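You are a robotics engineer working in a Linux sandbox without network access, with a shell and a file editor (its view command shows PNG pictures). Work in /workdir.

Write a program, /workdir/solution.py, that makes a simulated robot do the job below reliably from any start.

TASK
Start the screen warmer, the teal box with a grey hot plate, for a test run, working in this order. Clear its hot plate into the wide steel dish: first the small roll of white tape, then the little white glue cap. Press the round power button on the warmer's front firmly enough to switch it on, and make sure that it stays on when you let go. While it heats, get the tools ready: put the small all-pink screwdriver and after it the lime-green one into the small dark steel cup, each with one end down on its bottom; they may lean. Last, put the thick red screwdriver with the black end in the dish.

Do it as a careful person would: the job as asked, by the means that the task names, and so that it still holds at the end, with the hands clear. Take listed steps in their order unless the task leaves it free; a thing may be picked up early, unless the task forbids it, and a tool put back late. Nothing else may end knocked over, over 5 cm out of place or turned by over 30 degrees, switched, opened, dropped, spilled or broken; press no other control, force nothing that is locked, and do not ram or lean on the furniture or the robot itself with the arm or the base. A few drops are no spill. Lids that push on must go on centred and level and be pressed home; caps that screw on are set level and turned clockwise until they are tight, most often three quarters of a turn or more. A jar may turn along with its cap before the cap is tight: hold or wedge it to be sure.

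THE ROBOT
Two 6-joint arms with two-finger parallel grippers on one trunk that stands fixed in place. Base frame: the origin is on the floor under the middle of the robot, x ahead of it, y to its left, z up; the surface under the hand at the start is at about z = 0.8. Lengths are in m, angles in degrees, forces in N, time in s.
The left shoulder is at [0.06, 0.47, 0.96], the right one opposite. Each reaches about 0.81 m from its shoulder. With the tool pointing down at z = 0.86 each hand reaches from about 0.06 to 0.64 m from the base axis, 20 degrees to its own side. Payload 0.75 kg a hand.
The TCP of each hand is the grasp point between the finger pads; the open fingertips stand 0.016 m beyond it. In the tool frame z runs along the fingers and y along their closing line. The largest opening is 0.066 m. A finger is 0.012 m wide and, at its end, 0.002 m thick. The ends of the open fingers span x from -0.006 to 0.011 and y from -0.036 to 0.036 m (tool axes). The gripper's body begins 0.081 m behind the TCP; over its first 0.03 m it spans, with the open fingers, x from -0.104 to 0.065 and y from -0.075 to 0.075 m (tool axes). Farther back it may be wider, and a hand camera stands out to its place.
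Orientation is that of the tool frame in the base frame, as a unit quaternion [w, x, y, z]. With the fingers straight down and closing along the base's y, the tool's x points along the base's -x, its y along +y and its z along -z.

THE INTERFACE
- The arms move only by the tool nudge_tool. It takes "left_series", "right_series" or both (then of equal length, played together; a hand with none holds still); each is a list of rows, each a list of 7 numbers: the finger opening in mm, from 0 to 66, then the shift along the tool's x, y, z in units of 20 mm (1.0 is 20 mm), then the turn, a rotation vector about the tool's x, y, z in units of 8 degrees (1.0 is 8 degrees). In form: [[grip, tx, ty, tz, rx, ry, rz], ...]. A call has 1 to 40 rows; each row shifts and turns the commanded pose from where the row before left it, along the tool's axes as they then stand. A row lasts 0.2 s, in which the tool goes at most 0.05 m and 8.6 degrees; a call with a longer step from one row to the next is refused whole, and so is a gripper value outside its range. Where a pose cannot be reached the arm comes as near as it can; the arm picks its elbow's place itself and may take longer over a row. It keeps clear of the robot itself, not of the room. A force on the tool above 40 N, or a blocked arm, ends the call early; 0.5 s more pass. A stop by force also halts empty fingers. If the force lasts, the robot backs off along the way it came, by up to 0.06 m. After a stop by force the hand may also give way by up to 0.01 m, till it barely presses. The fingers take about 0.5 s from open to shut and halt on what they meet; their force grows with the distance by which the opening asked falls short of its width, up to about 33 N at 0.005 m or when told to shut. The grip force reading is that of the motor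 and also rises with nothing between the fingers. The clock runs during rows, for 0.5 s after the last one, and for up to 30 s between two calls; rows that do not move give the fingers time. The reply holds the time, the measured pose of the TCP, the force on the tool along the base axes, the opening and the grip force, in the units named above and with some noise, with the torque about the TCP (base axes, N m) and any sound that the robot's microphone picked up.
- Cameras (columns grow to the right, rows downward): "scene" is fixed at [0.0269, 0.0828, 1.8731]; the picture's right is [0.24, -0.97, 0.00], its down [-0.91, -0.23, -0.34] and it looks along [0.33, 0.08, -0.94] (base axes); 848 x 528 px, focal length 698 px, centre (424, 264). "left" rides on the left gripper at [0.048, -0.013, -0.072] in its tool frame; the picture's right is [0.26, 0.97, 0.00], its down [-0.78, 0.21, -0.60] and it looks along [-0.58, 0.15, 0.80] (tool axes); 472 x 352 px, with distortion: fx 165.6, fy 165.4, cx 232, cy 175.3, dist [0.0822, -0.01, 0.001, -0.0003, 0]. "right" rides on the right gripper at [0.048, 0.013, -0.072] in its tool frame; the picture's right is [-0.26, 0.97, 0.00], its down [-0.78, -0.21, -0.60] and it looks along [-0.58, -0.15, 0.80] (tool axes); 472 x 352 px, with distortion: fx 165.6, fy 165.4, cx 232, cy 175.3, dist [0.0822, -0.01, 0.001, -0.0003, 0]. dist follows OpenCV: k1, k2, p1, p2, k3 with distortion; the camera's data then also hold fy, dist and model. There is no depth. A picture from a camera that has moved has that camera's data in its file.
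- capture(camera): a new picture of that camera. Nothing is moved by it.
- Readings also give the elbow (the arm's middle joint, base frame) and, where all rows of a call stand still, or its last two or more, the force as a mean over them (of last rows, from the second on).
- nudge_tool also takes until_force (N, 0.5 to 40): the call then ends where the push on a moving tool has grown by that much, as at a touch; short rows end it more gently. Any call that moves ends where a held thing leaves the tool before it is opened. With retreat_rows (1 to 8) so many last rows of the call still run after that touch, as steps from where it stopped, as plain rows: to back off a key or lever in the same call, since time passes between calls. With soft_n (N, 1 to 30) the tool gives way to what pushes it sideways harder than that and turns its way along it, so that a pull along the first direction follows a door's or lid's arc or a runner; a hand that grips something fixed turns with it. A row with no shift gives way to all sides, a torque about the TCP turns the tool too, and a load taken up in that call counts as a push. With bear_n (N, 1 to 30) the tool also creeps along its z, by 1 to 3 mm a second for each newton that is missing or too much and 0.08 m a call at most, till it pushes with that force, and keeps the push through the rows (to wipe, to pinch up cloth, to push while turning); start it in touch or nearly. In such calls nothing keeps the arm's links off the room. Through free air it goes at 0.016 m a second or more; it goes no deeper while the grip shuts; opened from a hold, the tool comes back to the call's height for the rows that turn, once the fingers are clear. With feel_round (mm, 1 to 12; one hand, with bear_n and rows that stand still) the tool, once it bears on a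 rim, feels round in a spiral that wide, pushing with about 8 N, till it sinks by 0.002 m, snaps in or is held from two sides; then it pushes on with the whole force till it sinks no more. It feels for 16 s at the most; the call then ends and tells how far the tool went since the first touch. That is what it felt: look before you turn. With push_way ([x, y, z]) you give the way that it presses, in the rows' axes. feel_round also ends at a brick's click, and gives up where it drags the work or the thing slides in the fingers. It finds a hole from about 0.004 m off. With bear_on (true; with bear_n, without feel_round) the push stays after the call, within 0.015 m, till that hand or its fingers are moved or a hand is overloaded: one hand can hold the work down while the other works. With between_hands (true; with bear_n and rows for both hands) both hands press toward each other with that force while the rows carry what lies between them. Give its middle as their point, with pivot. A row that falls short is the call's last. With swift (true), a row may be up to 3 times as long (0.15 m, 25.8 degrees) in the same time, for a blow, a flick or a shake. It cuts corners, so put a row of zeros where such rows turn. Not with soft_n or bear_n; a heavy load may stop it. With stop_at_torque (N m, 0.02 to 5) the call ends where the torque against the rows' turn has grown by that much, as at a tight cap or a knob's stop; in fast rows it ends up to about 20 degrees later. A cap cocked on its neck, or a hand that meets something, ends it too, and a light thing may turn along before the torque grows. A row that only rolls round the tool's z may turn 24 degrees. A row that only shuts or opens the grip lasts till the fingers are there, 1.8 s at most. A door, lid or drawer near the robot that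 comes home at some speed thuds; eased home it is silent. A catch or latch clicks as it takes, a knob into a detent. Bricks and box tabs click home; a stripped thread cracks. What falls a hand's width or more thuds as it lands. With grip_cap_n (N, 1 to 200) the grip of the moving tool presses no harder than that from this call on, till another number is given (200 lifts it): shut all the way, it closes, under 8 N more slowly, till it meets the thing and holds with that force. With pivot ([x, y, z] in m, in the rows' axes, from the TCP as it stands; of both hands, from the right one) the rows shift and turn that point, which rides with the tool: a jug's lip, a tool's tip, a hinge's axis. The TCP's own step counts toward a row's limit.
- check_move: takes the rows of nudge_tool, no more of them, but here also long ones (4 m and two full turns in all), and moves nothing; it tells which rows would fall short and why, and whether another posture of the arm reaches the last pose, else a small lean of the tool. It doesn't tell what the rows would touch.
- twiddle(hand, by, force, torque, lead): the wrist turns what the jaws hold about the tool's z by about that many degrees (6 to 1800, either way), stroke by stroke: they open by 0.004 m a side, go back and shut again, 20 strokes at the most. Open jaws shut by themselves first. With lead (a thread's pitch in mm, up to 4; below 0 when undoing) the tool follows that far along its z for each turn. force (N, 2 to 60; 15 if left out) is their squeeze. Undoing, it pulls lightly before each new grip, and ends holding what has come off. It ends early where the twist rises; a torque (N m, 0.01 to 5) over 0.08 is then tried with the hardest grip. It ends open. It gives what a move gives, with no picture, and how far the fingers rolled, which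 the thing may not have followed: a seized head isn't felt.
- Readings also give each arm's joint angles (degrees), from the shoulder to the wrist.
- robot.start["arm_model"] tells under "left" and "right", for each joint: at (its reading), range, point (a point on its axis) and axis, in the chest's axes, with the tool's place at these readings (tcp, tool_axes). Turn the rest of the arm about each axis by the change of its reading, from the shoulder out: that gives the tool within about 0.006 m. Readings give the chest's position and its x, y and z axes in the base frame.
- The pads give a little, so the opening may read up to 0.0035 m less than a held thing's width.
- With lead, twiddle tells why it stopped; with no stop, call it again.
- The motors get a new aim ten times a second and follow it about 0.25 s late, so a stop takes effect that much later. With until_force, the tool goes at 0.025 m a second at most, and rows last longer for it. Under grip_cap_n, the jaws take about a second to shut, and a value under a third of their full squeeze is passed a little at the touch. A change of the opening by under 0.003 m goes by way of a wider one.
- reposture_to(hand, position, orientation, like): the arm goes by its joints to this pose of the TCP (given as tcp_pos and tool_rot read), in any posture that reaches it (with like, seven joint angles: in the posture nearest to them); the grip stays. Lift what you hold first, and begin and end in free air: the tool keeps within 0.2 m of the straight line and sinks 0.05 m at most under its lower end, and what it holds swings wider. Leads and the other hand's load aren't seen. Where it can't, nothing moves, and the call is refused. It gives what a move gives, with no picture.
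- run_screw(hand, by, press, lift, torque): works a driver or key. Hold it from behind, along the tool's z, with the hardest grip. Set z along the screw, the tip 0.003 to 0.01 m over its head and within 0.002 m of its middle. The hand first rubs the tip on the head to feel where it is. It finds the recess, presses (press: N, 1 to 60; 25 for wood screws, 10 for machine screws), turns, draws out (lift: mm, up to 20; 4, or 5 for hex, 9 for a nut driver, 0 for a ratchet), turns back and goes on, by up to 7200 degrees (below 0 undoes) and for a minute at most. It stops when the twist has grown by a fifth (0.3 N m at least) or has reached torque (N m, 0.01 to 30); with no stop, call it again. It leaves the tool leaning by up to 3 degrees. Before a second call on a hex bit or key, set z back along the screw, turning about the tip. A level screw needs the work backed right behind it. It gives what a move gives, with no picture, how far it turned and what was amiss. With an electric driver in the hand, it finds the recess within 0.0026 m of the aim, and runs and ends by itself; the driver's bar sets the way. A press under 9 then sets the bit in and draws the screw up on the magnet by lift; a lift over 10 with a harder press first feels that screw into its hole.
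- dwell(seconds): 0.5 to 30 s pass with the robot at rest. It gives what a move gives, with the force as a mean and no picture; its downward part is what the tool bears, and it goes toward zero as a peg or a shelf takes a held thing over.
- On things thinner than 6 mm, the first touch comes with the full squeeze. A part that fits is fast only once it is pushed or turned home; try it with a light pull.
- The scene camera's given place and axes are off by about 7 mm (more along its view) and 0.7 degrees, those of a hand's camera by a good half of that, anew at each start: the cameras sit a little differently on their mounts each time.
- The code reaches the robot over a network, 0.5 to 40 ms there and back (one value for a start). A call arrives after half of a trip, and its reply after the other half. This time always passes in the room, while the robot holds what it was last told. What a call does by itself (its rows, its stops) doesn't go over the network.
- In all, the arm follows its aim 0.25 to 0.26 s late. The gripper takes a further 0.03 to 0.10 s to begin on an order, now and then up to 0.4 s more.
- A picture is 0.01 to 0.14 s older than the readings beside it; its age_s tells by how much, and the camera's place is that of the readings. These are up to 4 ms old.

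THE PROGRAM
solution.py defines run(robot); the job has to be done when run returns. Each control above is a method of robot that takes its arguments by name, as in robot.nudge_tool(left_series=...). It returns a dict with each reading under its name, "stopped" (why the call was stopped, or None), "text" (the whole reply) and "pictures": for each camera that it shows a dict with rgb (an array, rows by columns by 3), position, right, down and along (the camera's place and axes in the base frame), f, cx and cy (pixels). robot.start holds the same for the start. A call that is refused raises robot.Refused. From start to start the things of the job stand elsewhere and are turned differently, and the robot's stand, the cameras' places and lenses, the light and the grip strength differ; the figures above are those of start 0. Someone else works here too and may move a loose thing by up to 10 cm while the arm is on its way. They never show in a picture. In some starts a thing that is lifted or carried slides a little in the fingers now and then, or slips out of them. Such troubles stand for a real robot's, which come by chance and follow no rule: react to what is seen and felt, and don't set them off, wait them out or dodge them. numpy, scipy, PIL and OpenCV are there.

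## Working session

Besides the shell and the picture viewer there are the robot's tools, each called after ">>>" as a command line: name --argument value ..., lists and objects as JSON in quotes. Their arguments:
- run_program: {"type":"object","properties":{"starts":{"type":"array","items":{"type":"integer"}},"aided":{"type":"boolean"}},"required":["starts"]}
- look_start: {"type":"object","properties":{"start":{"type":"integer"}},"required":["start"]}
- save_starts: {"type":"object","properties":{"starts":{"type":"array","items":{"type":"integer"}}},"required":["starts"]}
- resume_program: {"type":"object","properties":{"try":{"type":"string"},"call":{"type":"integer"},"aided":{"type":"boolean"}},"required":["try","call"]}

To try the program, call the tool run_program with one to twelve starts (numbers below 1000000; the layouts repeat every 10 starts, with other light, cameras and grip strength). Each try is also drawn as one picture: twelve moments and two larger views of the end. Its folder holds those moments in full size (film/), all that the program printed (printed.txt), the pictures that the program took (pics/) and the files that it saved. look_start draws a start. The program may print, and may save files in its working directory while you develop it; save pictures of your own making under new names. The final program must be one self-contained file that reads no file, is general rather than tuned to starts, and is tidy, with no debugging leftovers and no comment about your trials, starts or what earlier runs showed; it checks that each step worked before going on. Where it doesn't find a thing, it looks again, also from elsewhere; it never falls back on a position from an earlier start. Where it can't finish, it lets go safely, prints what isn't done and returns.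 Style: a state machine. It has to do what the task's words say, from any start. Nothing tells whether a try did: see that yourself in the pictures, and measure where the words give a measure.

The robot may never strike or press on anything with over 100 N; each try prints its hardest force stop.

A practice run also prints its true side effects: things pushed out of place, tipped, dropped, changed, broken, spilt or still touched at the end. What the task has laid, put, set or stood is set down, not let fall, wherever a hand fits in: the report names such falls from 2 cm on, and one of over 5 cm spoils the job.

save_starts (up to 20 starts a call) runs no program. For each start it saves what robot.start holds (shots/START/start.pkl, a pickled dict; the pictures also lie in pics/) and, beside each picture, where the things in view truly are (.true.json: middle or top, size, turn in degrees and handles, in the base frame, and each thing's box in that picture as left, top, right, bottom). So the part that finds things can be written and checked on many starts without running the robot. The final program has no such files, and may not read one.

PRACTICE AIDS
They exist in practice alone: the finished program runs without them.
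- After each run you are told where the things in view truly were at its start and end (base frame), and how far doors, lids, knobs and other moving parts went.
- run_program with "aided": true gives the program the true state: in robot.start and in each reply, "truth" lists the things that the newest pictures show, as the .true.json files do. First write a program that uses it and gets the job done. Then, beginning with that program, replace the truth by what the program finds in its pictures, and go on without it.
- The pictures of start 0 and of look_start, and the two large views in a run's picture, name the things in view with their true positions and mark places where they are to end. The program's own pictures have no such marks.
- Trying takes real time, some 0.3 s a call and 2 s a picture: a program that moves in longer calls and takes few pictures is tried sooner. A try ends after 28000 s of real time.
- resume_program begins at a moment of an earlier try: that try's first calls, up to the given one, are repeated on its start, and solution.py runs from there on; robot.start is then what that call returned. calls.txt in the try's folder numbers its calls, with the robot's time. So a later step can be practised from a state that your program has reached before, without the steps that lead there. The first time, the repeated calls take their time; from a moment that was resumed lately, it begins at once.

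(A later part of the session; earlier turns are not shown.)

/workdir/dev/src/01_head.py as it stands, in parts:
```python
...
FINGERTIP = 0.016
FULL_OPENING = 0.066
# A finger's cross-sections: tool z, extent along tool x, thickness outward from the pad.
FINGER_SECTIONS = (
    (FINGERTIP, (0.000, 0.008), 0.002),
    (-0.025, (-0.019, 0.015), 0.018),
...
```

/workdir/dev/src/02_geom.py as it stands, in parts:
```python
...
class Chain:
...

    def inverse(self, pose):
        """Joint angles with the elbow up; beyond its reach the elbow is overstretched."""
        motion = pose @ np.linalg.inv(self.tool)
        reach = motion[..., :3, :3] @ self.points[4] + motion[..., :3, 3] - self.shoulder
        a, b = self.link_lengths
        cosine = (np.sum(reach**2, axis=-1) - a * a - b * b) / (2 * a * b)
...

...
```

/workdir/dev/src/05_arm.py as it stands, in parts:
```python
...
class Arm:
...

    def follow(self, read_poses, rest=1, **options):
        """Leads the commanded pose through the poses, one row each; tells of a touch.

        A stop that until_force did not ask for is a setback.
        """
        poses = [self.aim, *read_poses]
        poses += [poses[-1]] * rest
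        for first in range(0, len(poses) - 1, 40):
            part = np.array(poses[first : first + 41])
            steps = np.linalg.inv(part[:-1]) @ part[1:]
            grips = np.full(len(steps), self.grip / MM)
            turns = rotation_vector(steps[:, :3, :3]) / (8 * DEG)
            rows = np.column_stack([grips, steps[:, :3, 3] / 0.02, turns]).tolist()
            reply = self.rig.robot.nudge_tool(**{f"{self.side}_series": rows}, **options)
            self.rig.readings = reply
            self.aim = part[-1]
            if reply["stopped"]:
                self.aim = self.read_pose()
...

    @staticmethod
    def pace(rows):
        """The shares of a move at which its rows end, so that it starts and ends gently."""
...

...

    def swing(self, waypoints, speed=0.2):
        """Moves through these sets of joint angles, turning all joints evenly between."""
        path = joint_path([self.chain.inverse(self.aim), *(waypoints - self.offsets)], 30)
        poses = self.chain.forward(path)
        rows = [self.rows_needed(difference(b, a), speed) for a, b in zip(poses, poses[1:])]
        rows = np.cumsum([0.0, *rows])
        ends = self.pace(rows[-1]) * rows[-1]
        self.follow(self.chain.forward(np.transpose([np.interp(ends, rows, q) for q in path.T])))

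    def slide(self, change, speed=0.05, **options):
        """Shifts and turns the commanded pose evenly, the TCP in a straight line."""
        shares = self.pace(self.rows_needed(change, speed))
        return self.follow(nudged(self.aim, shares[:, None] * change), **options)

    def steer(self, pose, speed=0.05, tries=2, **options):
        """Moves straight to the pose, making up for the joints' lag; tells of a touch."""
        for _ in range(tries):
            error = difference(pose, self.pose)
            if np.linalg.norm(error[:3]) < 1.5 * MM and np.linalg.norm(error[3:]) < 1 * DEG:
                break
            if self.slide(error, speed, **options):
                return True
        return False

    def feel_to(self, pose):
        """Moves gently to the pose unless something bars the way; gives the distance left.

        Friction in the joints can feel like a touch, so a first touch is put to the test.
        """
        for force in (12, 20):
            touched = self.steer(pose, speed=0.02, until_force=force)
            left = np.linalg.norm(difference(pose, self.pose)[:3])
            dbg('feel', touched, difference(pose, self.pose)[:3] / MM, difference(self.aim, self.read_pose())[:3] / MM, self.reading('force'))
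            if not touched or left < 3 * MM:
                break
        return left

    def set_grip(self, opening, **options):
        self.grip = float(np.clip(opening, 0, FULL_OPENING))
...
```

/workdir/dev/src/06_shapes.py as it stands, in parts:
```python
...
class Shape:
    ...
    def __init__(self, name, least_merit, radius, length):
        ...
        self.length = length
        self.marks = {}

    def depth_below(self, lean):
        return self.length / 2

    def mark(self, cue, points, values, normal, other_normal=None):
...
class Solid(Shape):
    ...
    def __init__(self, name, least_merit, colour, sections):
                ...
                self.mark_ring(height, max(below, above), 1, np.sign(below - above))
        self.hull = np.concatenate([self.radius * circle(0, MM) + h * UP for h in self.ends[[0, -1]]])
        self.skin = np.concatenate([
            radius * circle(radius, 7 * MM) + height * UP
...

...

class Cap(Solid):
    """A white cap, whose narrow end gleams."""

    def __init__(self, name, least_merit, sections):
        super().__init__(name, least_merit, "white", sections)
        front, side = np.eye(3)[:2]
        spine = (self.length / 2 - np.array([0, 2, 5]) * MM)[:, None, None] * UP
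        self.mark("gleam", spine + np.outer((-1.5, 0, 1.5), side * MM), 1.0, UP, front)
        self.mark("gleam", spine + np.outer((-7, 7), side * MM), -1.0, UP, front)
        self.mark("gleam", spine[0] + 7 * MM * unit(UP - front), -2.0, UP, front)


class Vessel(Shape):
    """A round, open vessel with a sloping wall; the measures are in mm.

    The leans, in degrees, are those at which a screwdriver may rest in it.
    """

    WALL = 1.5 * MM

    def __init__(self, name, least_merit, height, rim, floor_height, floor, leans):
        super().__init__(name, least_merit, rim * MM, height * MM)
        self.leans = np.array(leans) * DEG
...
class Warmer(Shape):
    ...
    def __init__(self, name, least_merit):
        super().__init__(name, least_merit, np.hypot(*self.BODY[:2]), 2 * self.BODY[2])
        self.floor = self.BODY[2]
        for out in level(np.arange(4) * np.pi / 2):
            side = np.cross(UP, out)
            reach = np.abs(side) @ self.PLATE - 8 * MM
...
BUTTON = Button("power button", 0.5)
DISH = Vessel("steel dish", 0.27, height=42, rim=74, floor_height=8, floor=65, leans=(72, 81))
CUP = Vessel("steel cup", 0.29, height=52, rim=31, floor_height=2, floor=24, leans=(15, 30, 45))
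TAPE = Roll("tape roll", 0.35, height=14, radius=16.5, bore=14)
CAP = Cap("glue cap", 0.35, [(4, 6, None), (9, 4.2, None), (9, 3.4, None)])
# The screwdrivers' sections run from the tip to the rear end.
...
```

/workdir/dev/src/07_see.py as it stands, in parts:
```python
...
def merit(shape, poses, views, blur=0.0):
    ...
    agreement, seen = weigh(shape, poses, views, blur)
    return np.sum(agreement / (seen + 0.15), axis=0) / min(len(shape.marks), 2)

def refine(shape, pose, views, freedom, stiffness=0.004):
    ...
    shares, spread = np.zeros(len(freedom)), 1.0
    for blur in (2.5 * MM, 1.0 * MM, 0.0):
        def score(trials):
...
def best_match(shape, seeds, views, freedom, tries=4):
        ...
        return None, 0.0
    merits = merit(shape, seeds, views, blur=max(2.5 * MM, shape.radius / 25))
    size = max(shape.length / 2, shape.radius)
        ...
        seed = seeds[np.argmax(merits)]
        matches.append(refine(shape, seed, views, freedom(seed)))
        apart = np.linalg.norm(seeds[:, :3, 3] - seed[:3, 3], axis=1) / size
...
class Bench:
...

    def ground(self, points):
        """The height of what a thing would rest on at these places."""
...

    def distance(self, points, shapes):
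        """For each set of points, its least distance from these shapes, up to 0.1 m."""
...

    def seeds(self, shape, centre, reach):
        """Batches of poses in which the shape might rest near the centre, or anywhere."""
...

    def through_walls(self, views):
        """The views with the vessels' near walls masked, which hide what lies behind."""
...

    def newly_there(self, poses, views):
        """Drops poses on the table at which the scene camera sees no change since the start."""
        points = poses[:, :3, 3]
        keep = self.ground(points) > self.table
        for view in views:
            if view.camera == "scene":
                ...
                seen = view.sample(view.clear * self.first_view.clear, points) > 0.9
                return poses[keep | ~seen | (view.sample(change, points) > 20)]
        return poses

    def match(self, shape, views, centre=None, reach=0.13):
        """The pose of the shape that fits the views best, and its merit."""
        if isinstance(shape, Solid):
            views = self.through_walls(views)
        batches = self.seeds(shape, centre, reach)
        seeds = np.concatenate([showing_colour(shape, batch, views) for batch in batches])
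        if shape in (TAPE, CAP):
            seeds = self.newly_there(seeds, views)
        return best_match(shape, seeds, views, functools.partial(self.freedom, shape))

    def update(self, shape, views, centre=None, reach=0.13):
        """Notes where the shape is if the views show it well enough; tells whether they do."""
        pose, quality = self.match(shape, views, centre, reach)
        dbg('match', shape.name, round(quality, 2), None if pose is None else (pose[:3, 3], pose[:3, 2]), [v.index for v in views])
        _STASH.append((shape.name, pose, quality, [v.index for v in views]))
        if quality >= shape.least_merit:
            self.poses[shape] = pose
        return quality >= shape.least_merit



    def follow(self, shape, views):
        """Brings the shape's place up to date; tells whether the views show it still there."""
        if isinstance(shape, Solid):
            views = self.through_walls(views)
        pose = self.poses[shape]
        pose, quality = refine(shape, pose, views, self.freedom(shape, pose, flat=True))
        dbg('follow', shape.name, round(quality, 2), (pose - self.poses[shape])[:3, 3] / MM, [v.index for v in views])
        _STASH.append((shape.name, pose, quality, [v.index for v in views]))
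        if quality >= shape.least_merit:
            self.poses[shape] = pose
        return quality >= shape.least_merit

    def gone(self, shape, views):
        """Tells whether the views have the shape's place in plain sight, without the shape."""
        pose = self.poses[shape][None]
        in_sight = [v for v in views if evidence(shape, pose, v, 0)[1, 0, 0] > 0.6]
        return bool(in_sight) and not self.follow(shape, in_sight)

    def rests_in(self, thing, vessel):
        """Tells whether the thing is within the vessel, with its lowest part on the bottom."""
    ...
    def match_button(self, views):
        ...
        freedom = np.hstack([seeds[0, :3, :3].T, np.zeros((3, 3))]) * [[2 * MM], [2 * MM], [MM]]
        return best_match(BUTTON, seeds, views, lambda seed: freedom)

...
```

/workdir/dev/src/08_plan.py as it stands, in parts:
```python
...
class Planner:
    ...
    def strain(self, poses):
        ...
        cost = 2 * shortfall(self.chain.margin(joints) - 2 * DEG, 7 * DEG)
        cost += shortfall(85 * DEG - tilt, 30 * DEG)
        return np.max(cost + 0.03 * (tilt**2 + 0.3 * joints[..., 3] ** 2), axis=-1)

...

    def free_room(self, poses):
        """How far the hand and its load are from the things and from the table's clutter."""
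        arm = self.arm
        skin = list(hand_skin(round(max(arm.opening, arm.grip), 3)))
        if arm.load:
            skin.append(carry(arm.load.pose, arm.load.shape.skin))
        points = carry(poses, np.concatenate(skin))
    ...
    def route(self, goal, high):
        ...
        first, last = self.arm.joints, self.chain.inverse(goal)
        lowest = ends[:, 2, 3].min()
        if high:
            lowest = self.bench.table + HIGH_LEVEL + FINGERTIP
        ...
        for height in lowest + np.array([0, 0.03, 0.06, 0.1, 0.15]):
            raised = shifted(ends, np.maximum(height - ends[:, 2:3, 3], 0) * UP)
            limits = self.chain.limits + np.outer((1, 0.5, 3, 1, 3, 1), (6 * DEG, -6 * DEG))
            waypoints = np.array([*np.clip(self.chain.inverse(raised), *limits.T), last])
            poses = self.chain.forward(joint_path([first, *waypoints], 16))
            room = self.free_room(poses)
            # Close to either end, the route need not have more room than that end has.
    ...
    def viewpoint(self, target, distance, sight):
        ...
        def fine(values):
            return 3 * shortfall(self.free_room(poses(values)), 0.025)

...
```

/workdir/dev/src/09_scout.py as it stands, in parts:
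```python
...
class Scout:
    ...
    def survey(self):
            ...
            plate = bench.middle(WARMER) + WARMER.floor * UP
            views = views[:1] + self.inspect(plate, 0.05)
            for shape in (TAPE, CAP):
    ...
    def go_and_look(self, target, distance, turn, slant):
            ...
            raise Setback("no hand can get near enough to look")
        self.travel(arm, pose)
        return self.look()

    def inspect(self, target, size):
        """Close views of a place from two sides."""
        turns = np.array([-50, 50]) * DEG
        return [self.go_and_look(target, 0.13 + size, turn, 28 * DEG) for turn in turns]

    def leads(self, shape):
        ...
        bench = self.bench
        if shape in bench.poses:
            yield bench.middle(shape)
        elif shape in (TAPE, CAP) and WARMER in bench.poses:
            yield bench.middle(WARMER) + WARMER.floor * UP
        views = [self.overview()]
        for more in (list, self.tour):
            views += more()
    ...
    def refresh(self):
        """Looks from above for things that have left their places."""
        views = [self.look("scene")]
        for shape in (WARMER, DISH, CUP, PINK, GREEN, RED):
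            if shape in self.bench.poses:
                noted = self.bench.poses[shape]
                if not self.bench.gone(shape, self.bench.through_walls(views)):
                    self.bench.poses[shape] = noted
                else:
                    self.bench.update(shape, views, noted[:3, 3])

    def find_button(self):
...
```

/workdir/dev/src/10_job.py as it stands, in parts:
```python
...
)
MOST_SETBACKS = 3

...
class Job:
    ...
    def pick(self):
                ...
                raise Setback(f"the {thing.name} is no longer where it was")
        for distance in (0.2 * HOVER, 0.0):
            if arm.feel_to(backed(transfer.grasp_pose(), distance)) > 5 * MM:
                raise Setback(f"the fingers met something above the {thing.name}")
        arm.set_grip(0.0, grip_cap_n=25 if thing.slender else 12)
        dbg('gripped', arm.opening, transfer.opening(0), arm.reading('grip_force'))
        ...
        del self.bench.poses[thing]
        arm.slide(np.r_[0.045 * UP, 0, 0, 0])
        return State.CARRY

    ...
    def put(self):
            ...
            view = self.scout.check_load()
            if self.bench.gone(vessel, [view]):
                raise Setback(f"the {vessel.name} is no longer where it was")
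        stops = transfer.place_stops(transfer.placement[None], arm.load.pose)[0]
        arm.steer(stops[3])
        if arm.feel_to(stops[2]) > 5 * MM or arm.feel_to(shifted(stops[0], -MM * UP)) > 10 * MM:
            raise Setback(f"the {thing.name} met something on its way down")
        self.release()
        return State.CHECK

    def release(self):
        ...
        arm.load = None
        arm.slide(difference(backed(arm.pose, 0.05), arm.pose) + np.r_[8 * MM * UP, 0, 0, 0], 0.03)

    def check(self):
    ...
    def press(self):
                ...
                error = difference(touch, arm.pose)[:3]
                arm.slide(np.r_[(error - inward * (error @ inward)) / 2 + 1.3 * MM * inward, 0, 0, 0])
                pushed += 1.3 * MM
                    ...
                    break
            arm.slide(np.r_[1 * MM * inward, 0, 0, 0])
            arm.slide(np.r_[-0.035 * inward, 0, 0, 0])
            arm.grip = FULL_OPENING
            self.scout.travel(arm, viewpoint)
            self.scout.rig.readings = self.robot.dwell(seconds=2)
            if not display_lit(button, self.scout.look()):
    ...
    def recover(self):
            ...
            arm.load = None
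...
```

View /workdir/view/a.png

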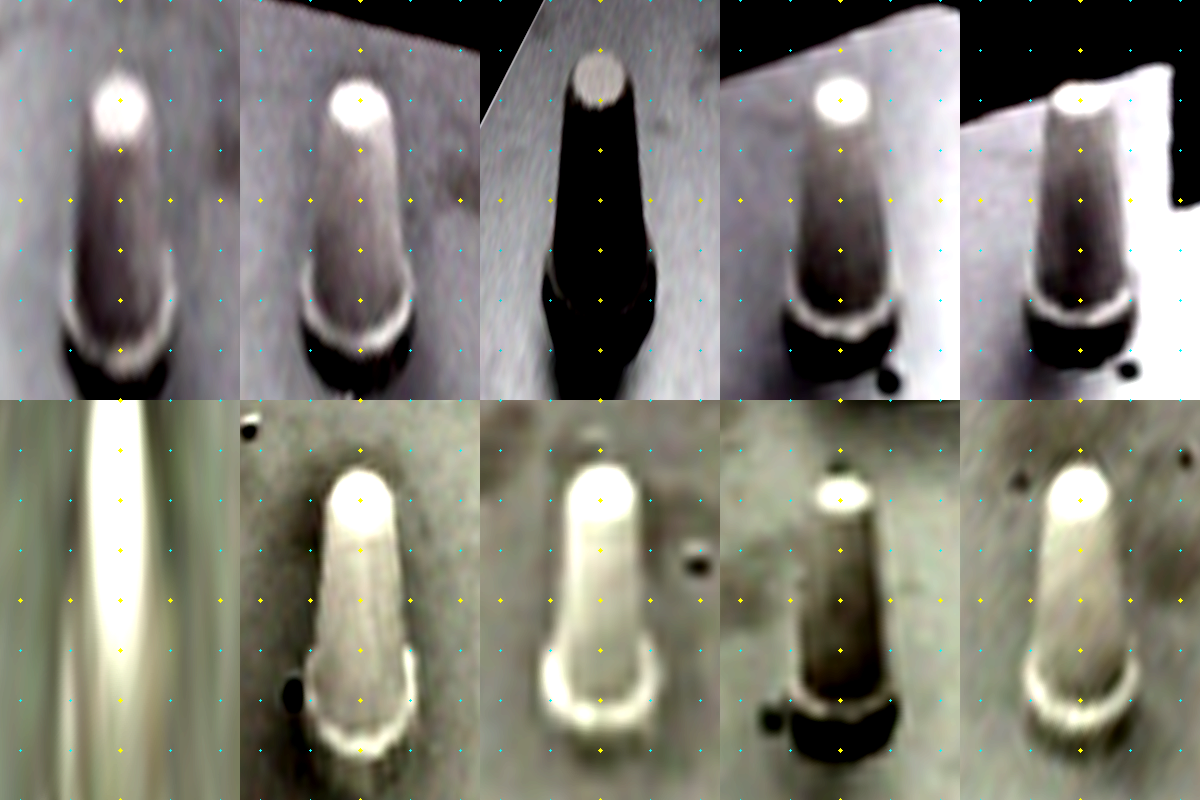

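```bash
cd /workdir && python3 - <<'EOF'
p='dev/src/02_geom.py'; s=open(p).read()
s=s.replace('''        motion = pose @ np.linalg.inv(self.tool)
        reach = motion[..., :3, :3] @ self.points[4] + motion[..., :3, 3] - self.shoulder
''','''        motion, reach = pose @ np.linalg.inv(self.tool), self.reach(pose)
''')
s=s.replace('''    def inverse(self, pose):''','''    def reach(self, pose):
        """The line from the shoulder to the wrist."""
        return carry(pose @ np.linalg.inv(self.tool), self.points[4:5])[..., 0, :] - self.shoulder

    def drawn_in(self, pose, bend):
        """The pose, brought nearer on its level until the elbow has at least this bend."""
        reach, (a, b) = self.reach(pose), self.link_lengths
        most = np.sqrt(a * a + b * b + 2 * a * b * np.cos(bend) - reach[..., 2] ** 2)
        excess = np.maximum(np.linalg.norm(reach[..., :2], axis=-1) - most, 0)
        return shifted(pose, -excess[..., None] * level(heading_of(reach)))

    def bend(self, joints):
        return joints[..., 2] - self.limits[2, 0]

    def inverse(self, pose):''')
open(p,'w').write(s)

p='dev/src/05_arm.py'; s=open(p).read()
a=s.index('    def follow('); b=s.index('    @staticmethod\n    def pace')
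s=s[:a]+'''    def follow(self, read_poses, rest=1, **options):
        """Leads the commanded pose through the poses, one row each."""
        poses = [self.aim, *read_poses]
        poses += [poses[-1]] * rest
        for first in range(0, len(poses) - 1, 40):
            part = np.array(poses[first : first + 41])
            steps = np.linalg.inv(part[:-1]) @ part[1:]
            grips = np.full(len(steps), self.grip / MM)
            turns = rotation_vector(steps[:, :3, :3]) / (8 * DEG)
            rows = np.column_stack([grips, steps[:, :3, 3] / 0.02, turns]).tolist()
            reply = self.rig.robot.nudge_tool(**{f"{self.side}_series": rows}, **options)
            self.rig.readings = reply
            self.aim = self.read_pose() if reply["stopped"] else part[-1]
            if reply["stopped"]:
                raise Setback(f"the {self.side} arm {reply['stopped']}")

'''+s[b:]
a=s.index('    def swing('); b=s.index('    def set_grip')
s=s[:a]+'''    def swing(self, waypoints, speed=0.2):
        """Moves through these sets of joint angles, turning all joints evenly between."""
        path = joint_path([self.chain.inverse(self.aim), *(waypoints - self.offsets)], 30)
        poses = self.chain.forward(path)
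        rows = [self.rows_needed(difference(b, a), speed) for a, b in zip(poses, poses[1:])]
        rows = np.maximum(rows, np.abs(np.diff(path, axis=0))[:, :3].max(axis=1) / (5 * DEG))
        rows = np.cumsum([0.0, *rows])
        ends = self.pace(rows[-1]) * rows[-1]
        self.follow(self.chain.forward(np.transpose([np.interp(ends, rows, q) for q in path.T])))

    def slide(self, change, speed=0.05):
        """Shifts and turns the commanded pose evenly, the TCP in a straight line."""
        shares = self.pace(self.rows_needed(change, speed))
        self.follow(nudged(self.aim, shares[:, None] * change))

    def shift(self, way, speed=0.05):
        self.slide(np.r_[way, 0, 0, 0], speed)

    def rise(self, height):
        """Lifts the hand without stretching the arm any further."""
        bend = min(self.chain.bend(self.chain.inverse(self.aim)), EASY_BEND)
        self.slide(difference(self.chain.drawn_in(shifted(self.aim, height * UP), bend), self.aim))

    def steer(self, pose, speed=0.05, tries=3):
        """Moves straight to the pose, making up for the joints' lag; gives the distance left.

        The corrections are short, so the soft joints press only lightly on what is in the way.
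        """
        for most in [np.inf] + [6 * MM] * (tries - 1):
            error = difference(pose, self.pose)
            distance, angle = np.linalg.norm(error.reshape(2, 3), axis=1)
            if distance < 1.5 * MM and angle < 1 * DEG:
                break
            self.slide(error * min(1, most / max(distance, MM)), speed)
        dbg('steer', difference(pose, self.pose)[:3] / MM, difference(self.aim, self.read_pose())[:3] / MM, self.reading('force'), round(self.joints[2] / DEG))
        return np.linalg.norm(difference(pose, self.pose)[:3])

'''+s[b:]
open(p,'w').write(s)

p='dev/src/01_head.py'; s=open(p).read()
s=s.replace('''FULL_OPENING = 0.066
''','''FULL_OPENING = 0.066
# With a straighter elbow than this, the joints' friction reads as a large force on the tool.
EASY_BEND = 45 * DEG
''')
open(p,'w').write(s)

p='dev/src/08_plan.py'; s=open(p).read()
s=s.replace('''        cost += shortfall(85 * DEG - tilt, 30 * DEG)
''','''        cost += 2 * shortfall(self.chain.bend(joints) - 20 * DEG, EASY_BEND - 20 * DEG)
        cost += shortfall(85 * DEG - tilt, 30 * DEG)
''')
s=s.replace('''            raised = shifted(ends, np.maximum(height - ends[:, 2:3, 3], 0) * UP)
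''','''            raised = shifted(ends, np.maximum(height - ends[:, 2:3, 3], 0) * UP)
            raised = self.chain.drawn_in(raised, bends)
''')
s=s.replace('''        lowest = ends[:, 2, 3].min()
''','''        bends = np.minimum(self.chain.bend(np.array([first, last])), EASY_BEND)
        lowest = ends[:, 2, 3].min()
''')
s=s.replace('''        skin = list(hand_skin(round(max(arm.opening, arm.grip), 3)))
        if arm.load:
''','''        skin = list(hand_skin(round(opening, 3)))
        if arm.load:
''')
s=s.replace("def free_room(self, poses):","def free_room(self, poses, opening):")
s=s.replace("room = self.free_room(poses)","room = self.free_room(poses, self.arm.opening)")
s=s.replace("            return 3 * shortfall(self.free_room(poses(values)), 0.025)","""            opening = self.arm.opening if self.arm.load else FULL_OPENING
            return 3 * shortfall(self.free_room(poses(values), opening), 0.025)""")
open(p,'w').write(s)

p='dev/src/06_shapes.py'; s=open(p).read()
a=s.index('class Cap(Solid)'); b=s.index('class Vessel(Shape)')
s=s[:a]+'''class Cap(Solid):
    """A white cone on a flange, whose narrow end gleams."""

    def __init__(self, name, least_merit, height, flange, foot, top):
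        super().__init__(name, least_merit, "white", [(height, flange, None)])
        self.marks = {}
        self.probe = self.length / 2 * UP
        front, side = np.eye(3)[:2]
        for way in (side, -side):
            low, high = foot * MM * way - self.probe + 3 * MM * UP, top * MM * way + self.probe
            self.mark("edge", np.linspace(low, high, 9)[1:], unit(high - low), front)
        out = circle(top * MM, 1.5 * MM)
        self.mark("edge", top * MM * out + self.probe, np.cross(UP, out), out, UP)
        self.mark("gleam", 0.5 * top * MM * out + self.probe, 1.0, UP, front)
        self.mark("gleam", 2.5 * top * MM * out + self.probe, -1.5, UP, front)
        out = circle(self.radius, 3 * MM)
        for rise in (0, 3 * MM):
            ring = (flange - 0.6) * MM * out - self.probe + rise * UP
            self.mark("edge", ring, np.cross(UP, out), out + rise / MM * 0.2 * UP)


'''+s[b:]
s=s.replace('''CAP = Cap("glue cap", 0.35, [(4, 6, None), (9, 4.2, None), (9, 3.4, None)])''','''CAP = Cap("glue cap", 0.35, height=22, flange=6.3, foot=4.9, top=2.9)''')
open(p,'w').write(s)

p='dev/src/07_see.py'; s=open(p).read()
a=s.index('    def ground('); b=s.index('    def distance(self, points, shapes)')
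s=s[:a]+'''    def holders(self):
        return [holder for holder in (WARMER, DISH, CUP) if holder in self.poses]

    def holder_at(self, place):
        """The warmer or vessel that a thing at this place rests in, or None for the table."""
        return next((holder for holder in self.holders() if self.over(holder, place)), None)

    def ground(self, points):
        """The height of what a thing would rest on at these places."""
        height = np.full(points.shape[:-1], self.table)
        for holder in self.holders():
            height[self.over(holder, points)] = self.middle(holder)[2] + holder.floor
        return height

'''+s[b:]
a=s.index('    def seeds('); b=s.index('    @staticmethod\n    def freedom')
s=s[:a]+'''    def seeds(self, shape, holder, centre, reach):
        """Batches of poses in which the shape might rest there, near the centre if given."""
        step = 10 * MM if shape is WARMER else 2.5 * MM if shape is CAP else 4 * MM
        low, high = self.LOW, self.HIGH
        if centre is not None:
            low, high = centre[:2] - reach, centre[:2] + reach
        places = Sheet(low, high, self.table, step).points.reshape(-1, 3)
        if shape is WARMER:
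            for heading in np.arange(90, 270, 6) * DEG:
                yield resting(shape, places, heading, 0.0)
        elif isinstance(shape, Vessel):
            yield resting(shape, places, 0.0, 0.0)
        else:
            places[:, 2] = self.ground(places)
            places = places[self.over(holder, places) if holder else places[:, 2] == self.table]
            leans = [90 * DEG]
            if not shape.slender:
                yield resting(shape, places, 0.0, 0.0)
            elif isinstance(holder, Vessel):
                leans = [*holder.leans, *(np.pi - holder.leans)]
            for heading in np.arange(0, 360, 10 if shape.slender else 30) * DEG:
                for lean in leans:
                    yield resting(shape, places, heading, lean)

'''+s[b:]
a=s.index('    def through_walls'); b=s.index('    def newly_there')
s=s[:a]+'''    def unhidden(self, shape, holder, views):
        """The views with those bodies masked that would hide the shape where it rests."""
        if holder is WARMER or not isinstance(shape, Solid):
            return views
        if holder:
            return [v.without(holder.near_wall(self.poses[holder], v.position)) for v in views]
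        bodies = [carry(self.poses[other], other.hull) for other in self.holders()]
        return [view.without(bodies) for view in views]

'''+s[b:]
a=s.index('    def match(self'); b=s.index('    def rests_in')
s=s[:a]+'''    def match(self, shape, views, centre=None, reach=0.13):
        """A pose of the shape that fits the views, or else the best there is, and its merit.

        A small thing is looked for on the same ground as the centre first.
        """
        holders = [None]
        if isinstance(shape, Solid):
            expected = None if centre is None else self.holder_at(centre)
            holders = sorted([None, *self.holders()], key=lambda holder: holder is not expected)
        matches = []
        for holder in holders:
            clear = self.unhidden(shape, holder, views)
            batches = self.seeds(shape, holder, centre, reach)
            seeds = np.concatenate([showing_colour(shape, batch, clear) for batch in batches])
            if shape in (TAPE, CAP) and holder is None:
                seeds = self.newly_there(seeds, views)
            matches.append(best_match(shape, seeds, clear, functools.partial(self.freedom, shape)))
            if centre is not None and matches[0][1] >= shape.least_merit:
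                break
        return max(matches, key=lambda match: match[1])

    def note(self, shape, pose, quality):
        if quality >= shape.least_merit:
            self.poses[shape] = pose
        return quality >= shape.least_merit

    def update(self, shape, views, centre=None, reach=0.13):
        """Notes where the shape is if the views show it well enough; tells whether they do."""
        pose, quality = self.match(shape, views, centre, reach)
        dbg('match', shape.name, round(quality, 2), None if pose is None else (pose[:3, 3], pose[:3, 2]), [v.index for v in views][-4:])
        _STASH.append((shape.name, pose, quality, [v.index for v in views]))
        return self.note(shape, pose, quality)

    def follow(self, shape, views):
        """Brings the shape's place up to date; tells whether the views show it still there."""
        pose = self.poses[shape]
        views = self.unhidden(shape, self.holder_at(pose[:3, 3]), views)
        pose, quality = refine(shape, pose, views, self.freedom(shape, pose, flat=True))
        dbg('follow', shape.name, round(quality, 2), (pose - self.poses[shape])[:3, 3] / MM, [v.index for v in views])
        _STASH.append((shape.name, pose, quality, [v.index for v in views]))
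        return self.note(shape, pose, quality)

    def gone(self, shape, view):
        """Tells whether the view has the shape's place in plain sight, without the shape."""
        pose = self.poses[shape]
        view = self.unhidden(shape, self.holder_at(pose[:3, 3]), [view])[0]
        if evidence(shape, pose[None], view, 0)[1, 0, 0] < 0.6:
            return False
        quality = refine(shape, pose, [view], self.freedom(shape, pose, flat=True))[1]
        dbg('gone?', shape.name, round(quality, 2), view.index)
        return quality < 0.85 * shape.least_merit

'''+s[b:]
s=s.replace('''        """Drops poses on the table at which the scene camera sees no change since the start."""
        points = poses[:, :3, 3]
        keep = self.ground(points) > self.table
''','''        """Drops the poses at which the scene camera sees no change since the start."""
        points = poses[:, :3, 3]
''')
s=s.replace("poses[keep | ~seen |","poses[~seen |")
open(p,'w').write(s)

p='dev/src/06_shapes.py'; s=open(p).read()
s=s.replace('''        self.hull = np.concatenate([self.radius * circle(0, MM) + h * UP for h in self.ends[[0, -1]]])
''','')
s=s.replace('''        self.marks = {}

    def depth_below''','''        self.marks = {}
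        ring = radius * circle(radius, 30 * MM)
        self.hull = np.concatenate([ring - length / 2 * UP, ring + length / 2 * UP])

    def depth_below''')
s=s.replace('''        self.floor = self.BODY[2]
''','''        self.floor = self.BODY[2]
        self.hull = box_corners(np.outer(self.BODY, (-1, 1)))
''')
s=s.replace("leans=(72, 81))","leans=(72, 81, 89))")
open(p,'w').write(s)

p='dev/src/09_scout.py'; s=open(p).read()
s=s.replace('''            if shape in self.bench.poses:
                noted = self.bench.poses[shape]
                if not self.bench.gone(shape, self.bench.through_walls(views)):
                    self.bench.poses[shape] = noted
                else:
                    self.bench.update(shape, views, noted[:3, 3])
''','''            if shape in self.bench.poses and self.bench.gone(shape, view):
                self.bench.update(shape, [view], self.bench.middle(shape))
''').replace('''        views = [self.look("scene")]
        for shape in (WARMER''','''        view = self.look("scene")
        for shape in (WARMER''')
s=s.replace('''        self.travel(arm, pose)
        return self.look()
''','''        self.travel(arm, pose)
        if not arm.load and arm.grip < FULL_OPENING:
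            arm.set_grip(FULL_OPENING)
        return self.look()
''')
s=s.replace("0.13 + size, turn, 28 * DEG)","0.13 + size, turn, 33 * DEG)")
s=s.replace("self.inspect(plate, 0.05)","self.inspect(plate, 0.11)")
s=s.replace('''        if shape in bench.poses:
            yield bench.middle(shape)
        elif shape in (TAPE, CAP) and WARMER in bench.poses:
            yield bench.middle(WARMER) + WARMER.floor * UP
''','''        if shape in bench.poses:
            yield bench.middle(shape)
        if shape in (TAPE, CAP) and WARMER in bench.poses:
            plate = bench.middle(WARMER) + WARMER.floor * UP
            yield bench.match(shape, self.inspect(plate, 0.11), plate)[0][:3, 3]
''')
open(p,'w').write(s)

p='dev/src/10_job.py'; s=open(p).read()
s=s.replace('''        for distance in (0.2 * HOVER, 0.0):
            if arm.feel_to(backed(transfer.grasp_pose(), distance)) > 5 * MM:
                raise Setback(f"the fingers met something above the {thing.name}")
''','''        for distance in (0.2 * HOVER, 0.0):
            if arm.steer(backed(transfer.grasp_pose(), distance), 0.025, tries=2) > 5 * MM:
                raise Setback(f"the fingers met something above the {thing.name}")
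''')
s=s.replace("        arm.slide(np.r_[0.045 * UP, 0, 0, 0])\n","        arm.rise(0.045)\n")
s=s.replace('''            if self.bench.gone(vessel, [view]):''','''            if self.bench.gone(vessel, view):''')
s=s.replace('''        arm.steer(stops[3])
        if arm.feel_to(stops[2]) > 5 * MM or arm.feel_to(shifted(stops[0], -MM * UP)) > 10 * MM:
            raise Setback(f"the {thing.name} met something on its way down")
''','''        arm.steer(stops[3])
        for stop, tries in zip(stops[2::-1], (3, 2, 2)):
            if arm.steer(stop, 0.03, tries) > 8 * MM:
                raise Setback(f"the {thing.name} met something on its way down")
''')
s=s.replace("        arm.slide(difference(backed(arm.pose, 0.05), arm.pose) + np.r_[8 * MM * UP, 0, 0, 0], 0.03)\n","        arm.shift(8 * MM * UP - 0.05 * arm.pose[:3, 2], 0.03)\n")
s=s.replace("arm.slide(np.r_[(error - inward * (error @ inward)) / 2 + 1.3 * MM * inward, 0, 0, 0])","arm.shift((error - inward * (error @ inward)) / 2 + 1.3 * MM * inward)")
s=s.replace("arm.slide(np.r_[1 * MM * inward, 0, 0, 0])","arm.shift(1 * MM * inward)").replace("arm.slide(np.r_[-0.035 * inward, 0, 0, 0])","arm.shift(-0.035 * inward)")
s=s.replace("        arm.slide(np.r_[0.04 * unit(UP if arm.load else UP - arm.pose[:3, 2]), 0, 0, 0])\n","        arm.rise(0.05)\n")
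s=s.replace("arm.feel_to(arm.load.taken_at)","arm.steer(arm.load.taken_at, 0.03)")
s=s.replace('''            arm.grip = FULL_OPENING
            self.scout.travel(arm, viewpoint)
''','''            self.scout.travel(arm, viewpoint)
            arm.set_grip(FULL_OPENING)
''')
s=s.replace("MOST_SETBACKS = 3","MOST_SETBACKS = 4")
open(p,'w').write(s)
EOF
cat > dev/t1.py <<'EOF'
exec(open('/workdir/dev/lib.py').read())
exec(open('/workdir/dev/pt.py').read())
import time
_STASH=[]
for run,sets in (('007_start1',[[0,17,18],[36,37,38],[41,42,43],[47,48,49],[44],[45]]),('007_start0',[[0,17,18],[20,21,22],[23]]),('005',[[0,9,10,11],[9,10,11]]),('004',[[17,18],[19,20],[20,21,22]])):
  d,vs,rig=load(run)
  if run=='004': rig.calibration.values[:]=0; rig.calibration.fit(vs[:17],(np.array([0.2,-0.8]),np.array([1.1,1.0])))
  for v in vs: v.pose=rig.calibration.camera_pose(v)
  N=nominal(0)
  B=Bench(); B.first_view=vs[0]; B.poses={k:N[k] for k in (WARMER,DISH,CUP)}
  for idx in sets:
    views=[vs[i] for i in idx]
    for sh in (CAP,):
        t=time.process_time()
        p,q=B.match(sh,views,B.middle(WARMER)); out=f'{run} {idx} {q:.2f} {((p[:3,3]-N[sh][:3,3])*1e3).round(1)} {np.degrees(lean_of(p)):.0f} {time.process_time()-t:.1f}s '+str((weigh(sh,p[None],views)[0]/weigh(sh,p[None],views)[1])[:,0].round(2))
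        for h in (WARMER,None):
            cl=B.unhidden(sh,h,views)
            seeds=np.concatenate([showing_colour(sh,b,cl) for b in B.seeds(sh,h,B.middle(WARMER),0.13)])
            if h is None: seeds=B.newly_there(seeds,views)
            seeds=seeds[np.linalg.norm((seeds[:,:3,3]-N[sh][:3,3])[:,:2],axis=1)>0.025]
            p2,q2=best_match(sh,seeds,cl,functools.partial(B.freedom,sh))
            if p2 is not None: out+=f' | false {q2:.2f} {((p2[:3,3]-N[sh][:3,3])*1e3).round()} {np.degrees(lean_of(p2)):.0f} '+str((weigh(sh,p2[None],cl)[0]/weigh(sh,p2[None],cl)[1])[:,0].round(2))
        print(out,flush=True)
EOF
python3 dev/t1.py
```

```text
007_start1 [0, 17, 18] 0.39 [ 3.8 -5.9 -7.1] 91 1.7s [0.26 0.62] | false 0.31 [68. -0. -4.] 85 [0.22 0.45]
007_start1 [36, 37, 38] 0.58 [ 1.8 -1.5  0.4] 0 1.5s [0.47 0.79] | false 0.35 [101. -23.   1.] 0 [0.25 0.63] | false 0.31 [-82. -13. -89.] 92 [0.29 0.51]
007_start1 [41, 42, 43] 0.60 [ 0.  -0.1 -0.5] 0 1.3s [0.6  0.72] | false 0.47 [-20.  15.  -5.] 88 [0.35 0.73] | false 0.40 [-77. 169. -87.] 95 [0.35 0.74]
007_start1 [47, 48, 49] 0.57 [-29.8  58.2  -5.2] 91 1.4s [0.37 0.94] | false 0.57 [-30.  58.  -5.] 91 [0.37 0.94] | false 0.45 [-79.   7. -90.] 95 [0.37 0.68]
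007_start1 [44] 0.66 [ 1.9 -2.3  0.2] 0 0.3s [0.5  0.99] | false 0.23 [105.  41.  -4.] 93 [0.35 0.27] | false 0.45 [145. -22. -90.] 89 [0.65 0.59]
007_start1 [45] 0.65 [ 1.4 -2.7  0.1] 0 0.3s [0.51 0.94] | false 0.19 [32. 52. -5.] 93 [0.46 0.  ]
007_start0 [0, 17, 18] 0.33 [66.7  2.1 -3.4] 84 1.7s [0.18 0.55] | false 0.33 [67.  2. -3.] 84 [0.18 0.55]
007_start0 [20, 21, 22] 0.38 [ 0.8  1.3 -2.2] 0 1.2s [0.34 0.48] | false 0.26 [73. -8. -4.] 90 [0.17 0.39]
007_start0 [23] 0.51 [-2.5 25.8 -4.4] 92 0.4s [0.22 0.94] | false 0.51 [-3. 26. -4.] 92 [0.22 0.94]
005 [0, 9, 10, 11] 0.37 [0.3 1.1 1. ] 0 2.0s [0.36 0.46] | false 0.24 [71. 10. -3.] 87 [0.13 0.39]
005 [9, 10, 11] 0.46 [0.3 1.  1. ] 0 1.2s [0.34 0.69] | false 0.30 [71. 10. -3.] 87 [0.16 0.51] | false 0.47 [-84. 105. -83.] 0 [0.22 0.98]
004 [17, 18] 0.67 [ 4.6 -1.5 -0. ] 0 0.9s [0.54 0.98] | false 0.49 [-40.  52.  -4.] 95 [0.38 0.85] | false 0.48 [-74. 101. -83.] 0 [0.16 0.98]
004 [19, 20] 0.68 [ 4.2 -1.9 -0.3] 0 1.0s [0.6  0.86] | false 0.46 [ 87. -35.  -6.] 86 [0.36 0.76] | false 0.40 [-82. -10. -83.] 0 [0.16 0.8 ]
004 [20, 21, 22] 0.63 [ 3.6 -2.2  0.5] 0 1.5s [0.5  0.83] | false 0.22 [-27. -25.  -6.] 88 [0.22 0.25] | false 0.28 [-35. -57. -86.] 87 [0.15 0.49]
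```

```bash
cd /workdir && cat > dev/t2.py <<'EOF'
exec(open('/workdir/dev/lib.py').read())
exec(open('/workdir/dev/pt.py').read())
_STASH=[]; ims=[]; lab=[]
for run,sets in (('007_start1',[[0,17,18],[41,42,43],[47,48,49]]),('007_start0',[[0,17,18],[23]])):
  d,vs,rig=load(run); N=nominal(0)
  B=Bench(); B.first_view=vs[0]; B.poses={k:N[k] for k in (WARMER,DISH,CUP)}
  for idx in sets:
    views=[vs[i] for i in idx]; sh=CAP
    seeds=np.concatenate([showing_colour(sh,b,views) for b in B.seeds(sh,WARMER,B.middle(WARMER),0.13)])
    seeds=seeds[np.linalg.norm((seeds[:,:3,3]-N[sh][:3,3])[:,:2],axis=1)>0.025]
    p2,q2=best_match(sh,seeds,views,functools.partial(B.freedom,sh))
    p,q=refine(sh,N[sh],views,B.freedom(sh,N[sh]))
    for P,qq in ((p2,q2),(p,q)):
      for v in (views*3)[:3]:
        e=evidence(sh,P[None],v,0)[...,0]; ims.append(overlay(v,sh,P,n=190,r=0.03,gamma=1)); lab.append(f'{v.index} {qq:.2f} e{e[0,0]:.2f} g{e[0,1]:.2f}')
wr('a',mont(ims,6,labels=lab))
EOF
python3 dev/t2.py
```

```text
(no output)
```

View /workdir/view/a.png

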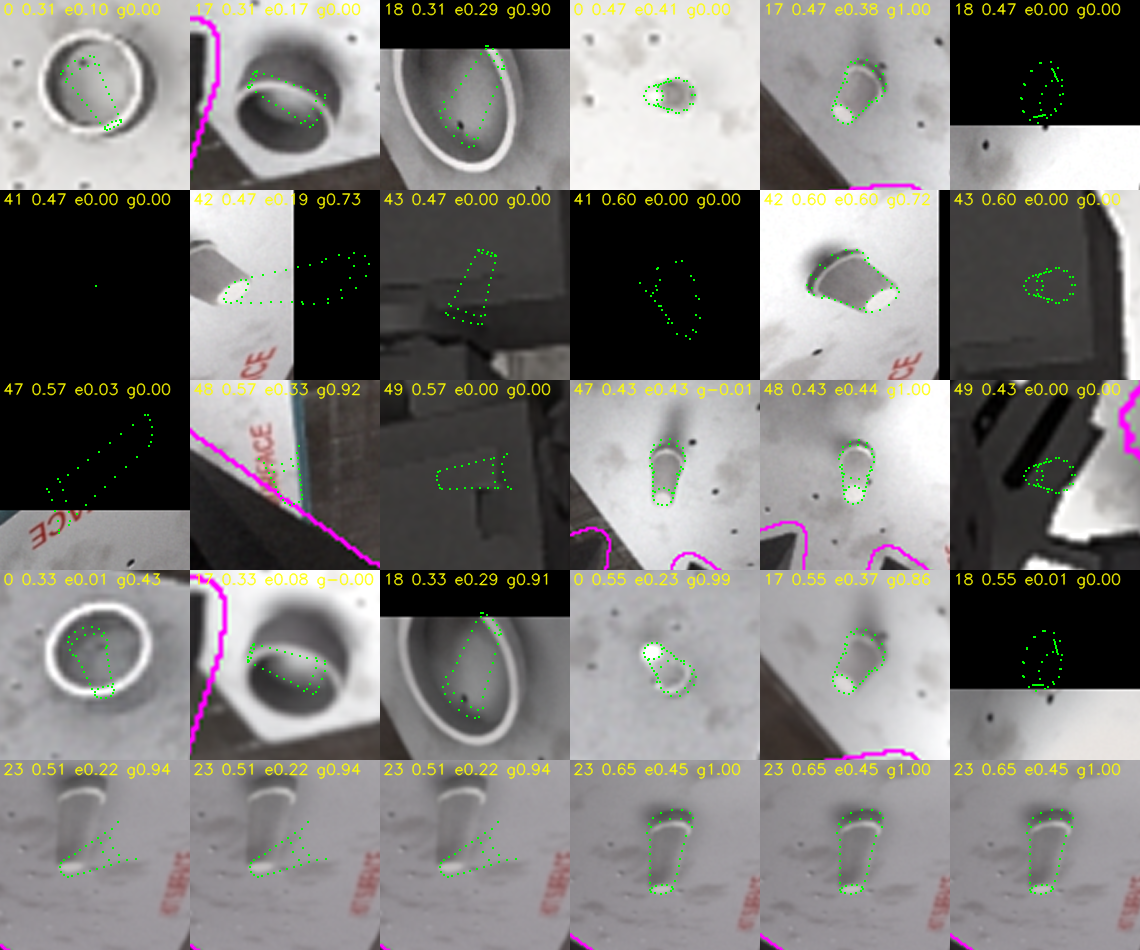

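```bash
cd /workdir && python3 - <<'EOF'
p='dev/src/07_see.py'; s=open(p).read()
a=s.index('    def seeds('); b=s.index('    @staticmethod\n    def freedom')
s=s[:a]+'''    def seeds(self, shape, holder, upright, centre, reach):
        """Batches of poses in which the shape might rest there, near the centre if given."""
        step = 10 * MM if shape is WARMER else 2 * MM if shape is CAP else 4 * MM
        low, high = self.LOW, self.HIGH
        if centre is not None:
            low, high = centre[:2] - reach, centre[:2] + reach
        places = Sheet(low, high, self.table, step).points.reshape(-1, 3)
        if isinstance(shape, Solid):
            places[:, 2] = self.ground(places)
            places = places[self.over(holder, places) if holder else places[:, 2] == self.table]
        headings, leans = [0.0], [0.0]
        if shape is WARMER:
            headings = np.arange(90, 270, 6) * DEG
        elif not upright:
            headings, leans = np.arange(0, 360, 10 if shape.slender else 24) * DEG, [90 * DEG]
            if shape.slender and isinstance(holder, Vessel):
                leans = [*holder.leans, *(np.pi - holder.leans)]
        for heading, lean in itertools.product(headings, leans):
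            yield resting(shape, places, heading, lean)

'''+s[b:]
a=s.index('    def match(self'); b=s.index('    def note(')
s=s[:a]+'''    def match_on(self, shape, holder, views, centre, reach):
        """The best pose of the shape on this ground, and its merit.

        A small thing on its side fits more by chance, and has to fit better for that.
        """
        clear, matches = self.unhidden(shape, holder, views), []
        small = shape in (TAPE, CAP)
        for upright in (True, False) if small else (not shape.slender,):
            batches = self.seeds(shape, holder, upright, centre, reach)
            seeds = np.concatenate([showing_colour(shape, batch, clear) for batch in batches])
            if small and holder is None:
                seeds = self.newly_there(seeds, views)
            pose, quality = best_match(shape, seeds, clear, self.freedom)
            matches.append((pose, quality - 0.1 * (small and not upright)))
        return max(matches, key=lambda match: match[1])

    def match(self, shape, views, centre=None, reach=0.13):
        """A pose of the shape that fits the views, or else the best there is, and its merit.

        A loose thing is looked for on the same ground as the centre first.
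        """
        expected, others = None, []
        if isinstance(shape, Solid):
            expected = None if centre is None else self.holder_at(centre)
            others = [holder for holder in (None, *self.holders()) if holder is not expected]
        matches = [self.match_on(shape, expected, views, centre, reach)]
        if centre is None or matches[0][1] < shape.least_merit:
            matches += [self.match_on(shape, holder, views, centre, reach) for holder in others]
        return max(matches, key=lambda match: match[1])

'''+s[b:]
s=s.replace("matches.append(refine(shape, seed, views, freedom(seed)))","matches.append(refine(shape, seed, views, freedom(shape, seed)))")
s=s.replace("lambda seed: freedom)","lambda *_: freedom)")
s=s.replace("blur=max(2.5 * MM, shape.radius / 25))","blur=1.2 * MM if shape is CAP else max(2.5 * MM, shape.radius / 25))")
s=s.replace("(seen + 0.15)","(seen + min(0.05 + 0.1 * len(views), 0.4))")
s=s.replace('''    for blur in (2.5 * MM, 1.0 * MM, 0.0):''','''    for blur in (min(2.5 * MM, shape.radius / 4), 1.0 * MM, 0.0):''')
open(p,'w').write(s)
EOF
cat > dev/t1.py <<'EOF'
exec(open('/workdir/dev/lib.py').read())
exec(open('/workdir/dev/pt.py').read())
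import time
_STASH=[]
for run,sets in (('007_start1',[[0,17,18],[36,37,38],[41,42,43],[47,48,49],[44],[45]]),('007_start0',[[0,17,18],[20,21,22],[23]]),('005',[[0,9,10,11],[9,10,11]])):
  d,vs,rig=load(run)
  N=nominal(0)
  B=Bench(); B.first_view=vs[0]; B.poses={k:N[k] for k in (WARMER,DISH,CUP)}
  for idx in sets:
    views=[vs[i] for i in idx]
    for sh in (CAP,):
        t=time.process_time()
        p,q=B.match(sh,views,B.middle(WARMER)); print(f'{run} {idx} {q:.2f} {((p[:3,3]-N[sh][:3,3])*1e3).round(1)} {np.degrees(lean_of(p)):.0f} {time.process_time()-t:.1f}s ')
EOF
python3 dev/t1.py; python3 dev/tplan.py 0 1 | cut -c1-260
```

```text
007_start1 [0, 17, 18] 0.42 [ 1.7 -1.5  0.6] 0 2.9s 
007_start1 [36, 37, 38] 0.54 [ 1.8 -1.5  0.4] 0 2.5s 
007_start1 [41, 42, 43] 0.53 [ 0.3 -0.5  0. ] 0 2.0s 
007_start1 [47, 48, 49] 0.41 [ 1.  -3.3 -0. ] 0 2.5s 
007_start1 [44] 0.66 [ 1.4 -3.4 -0.8] 0 0.6s 
007_start1 [45] 0.65 [ 1.5 -2.5  0.2] 0 0.5s 
007_start0 [0, 17, 18] 0.50 [ 1.2  1.3 -3. ] 0 2.8s 
007_start0 [20, 21, 22] 0.36 [ 0.8  1.3 -2.1] 0 2.1s 
007_start0 [23] 0.65 [ 1.1  2.6 -0.9] 0 0.8s 
005 [0, 9, 10, 11] 0.33 [0.3 1.1 1. ] 0 4.1s 
005 [9, 10, 11] 0.40 [0.3 1.1 0.9] 0 2.5s 
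start 0 [0.31  0.096 0.826]
tape roll [1.63 2.35] 6.6s   grasp s 9 ang 47 depth [6.3] tilt 47 zhead -75 xhead -75 yslope 0 m 27 room [8.]   place [  1.  17. -49.   0.   0.] tilt 47 zhead -49 xhead -49 yslope 0 m 8 room [ 1.  5. 23. 42.  2.  8.] m 7   wall 29 others 100
glue cap [1.93 2.16] 7.1s   grasp s 15 ang 39 depth [6.3] tilt 39 zhead 139 xhead 139 yslope 0 m 29 room [16.]   place [-23.  33. -55.   0.   0.] tilt 39 zhead -55 xhead -55 yslope -0 m 11 room [ 1.  9. 25. 44.  3. 10.] m 11   wall 17 others 6
pink screwdriver [0.34 0.35] 6.4s   grasp s 80 ang 86 depth [6.4] tilt 3 zhead -97 xhead 83 yslope -0 m 20 room [8.]   place [-15.  -2.  14.  33.   1.] tilt 54 zhead 15 xhead 14 yslope 0 m 17 room [ 9. 28. 96. 96. 27. 41.] m 15   wall 6 others 100
lime-green screwdriver [0.47 0.45] 8.8s   grasp s 71 ang 70 depth [6.7] tilt 16 zhead 36 xhead 36 yslope -0 m 15 room [9.]   place [-12. -11. -20.  20.   4.] tilt 51 zhead -15 xhead 162 yslope -1 m 14 room [ 9. 12. 18. 36. 24. 41.] m 14   wall 6 others 5
red screwdriver [0.46 0.28] 8.9s   grasp s 90 ang 62 depth [6.4] tilt 27 zhead -14 xhead -14 yslope 0 m 9 room [10.]   place [-52.  16. 129. 114.  10.] tilt 53 zhead -62 xhead -43 yslope -9 m 8 room [ 9. 20. 34. 51. 15. 22.] m 8   wall 6 others 17
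start 1 [0.426 0.064 0.826]
pink screwdriver [0.46 0.47] 6.6s   grasp s 81 ang 85 depth [6.4] tilt 4 zhead -97 xhead 83 yslope 0 m 19 room [8.]   place [ -5. -15.  77.  34.   1.] tilt 52 zhead 79 xhead 77 yslope 1 m 9 room [ 9. 28. 96. 96. 28. 43.] m 9   wall 6 others 91
lime-green screwdriver [0.79 0.8 ] 8.4s   grasp s 73 ang 56 depth [7.5] tilt 31 zhead 36 xhead -144 yslope -0 m 17 room [9.]   place [  5. -15.  46.  15.  -9.] tilt 41 zhead 35 xhead 39 yslope -2 m 15 room [10. 14. 21. 38. 24. 46.] m 13   wall 5 others 5
red screwdriver [1.14 1.1 ] 9.8s   grasp s 98 ang 65 depth [4.1] tilt 25 zhead -31 xhead -10 yslope -8 m 8 room [8.]   place [-39. -10. 154. 114.  14.] tilt 50 zhead -42 xhead -18 yslope -13 m 7 room [ 8. 17. 30. 38. 15.  8.] m 5   wall 7 others 18
```

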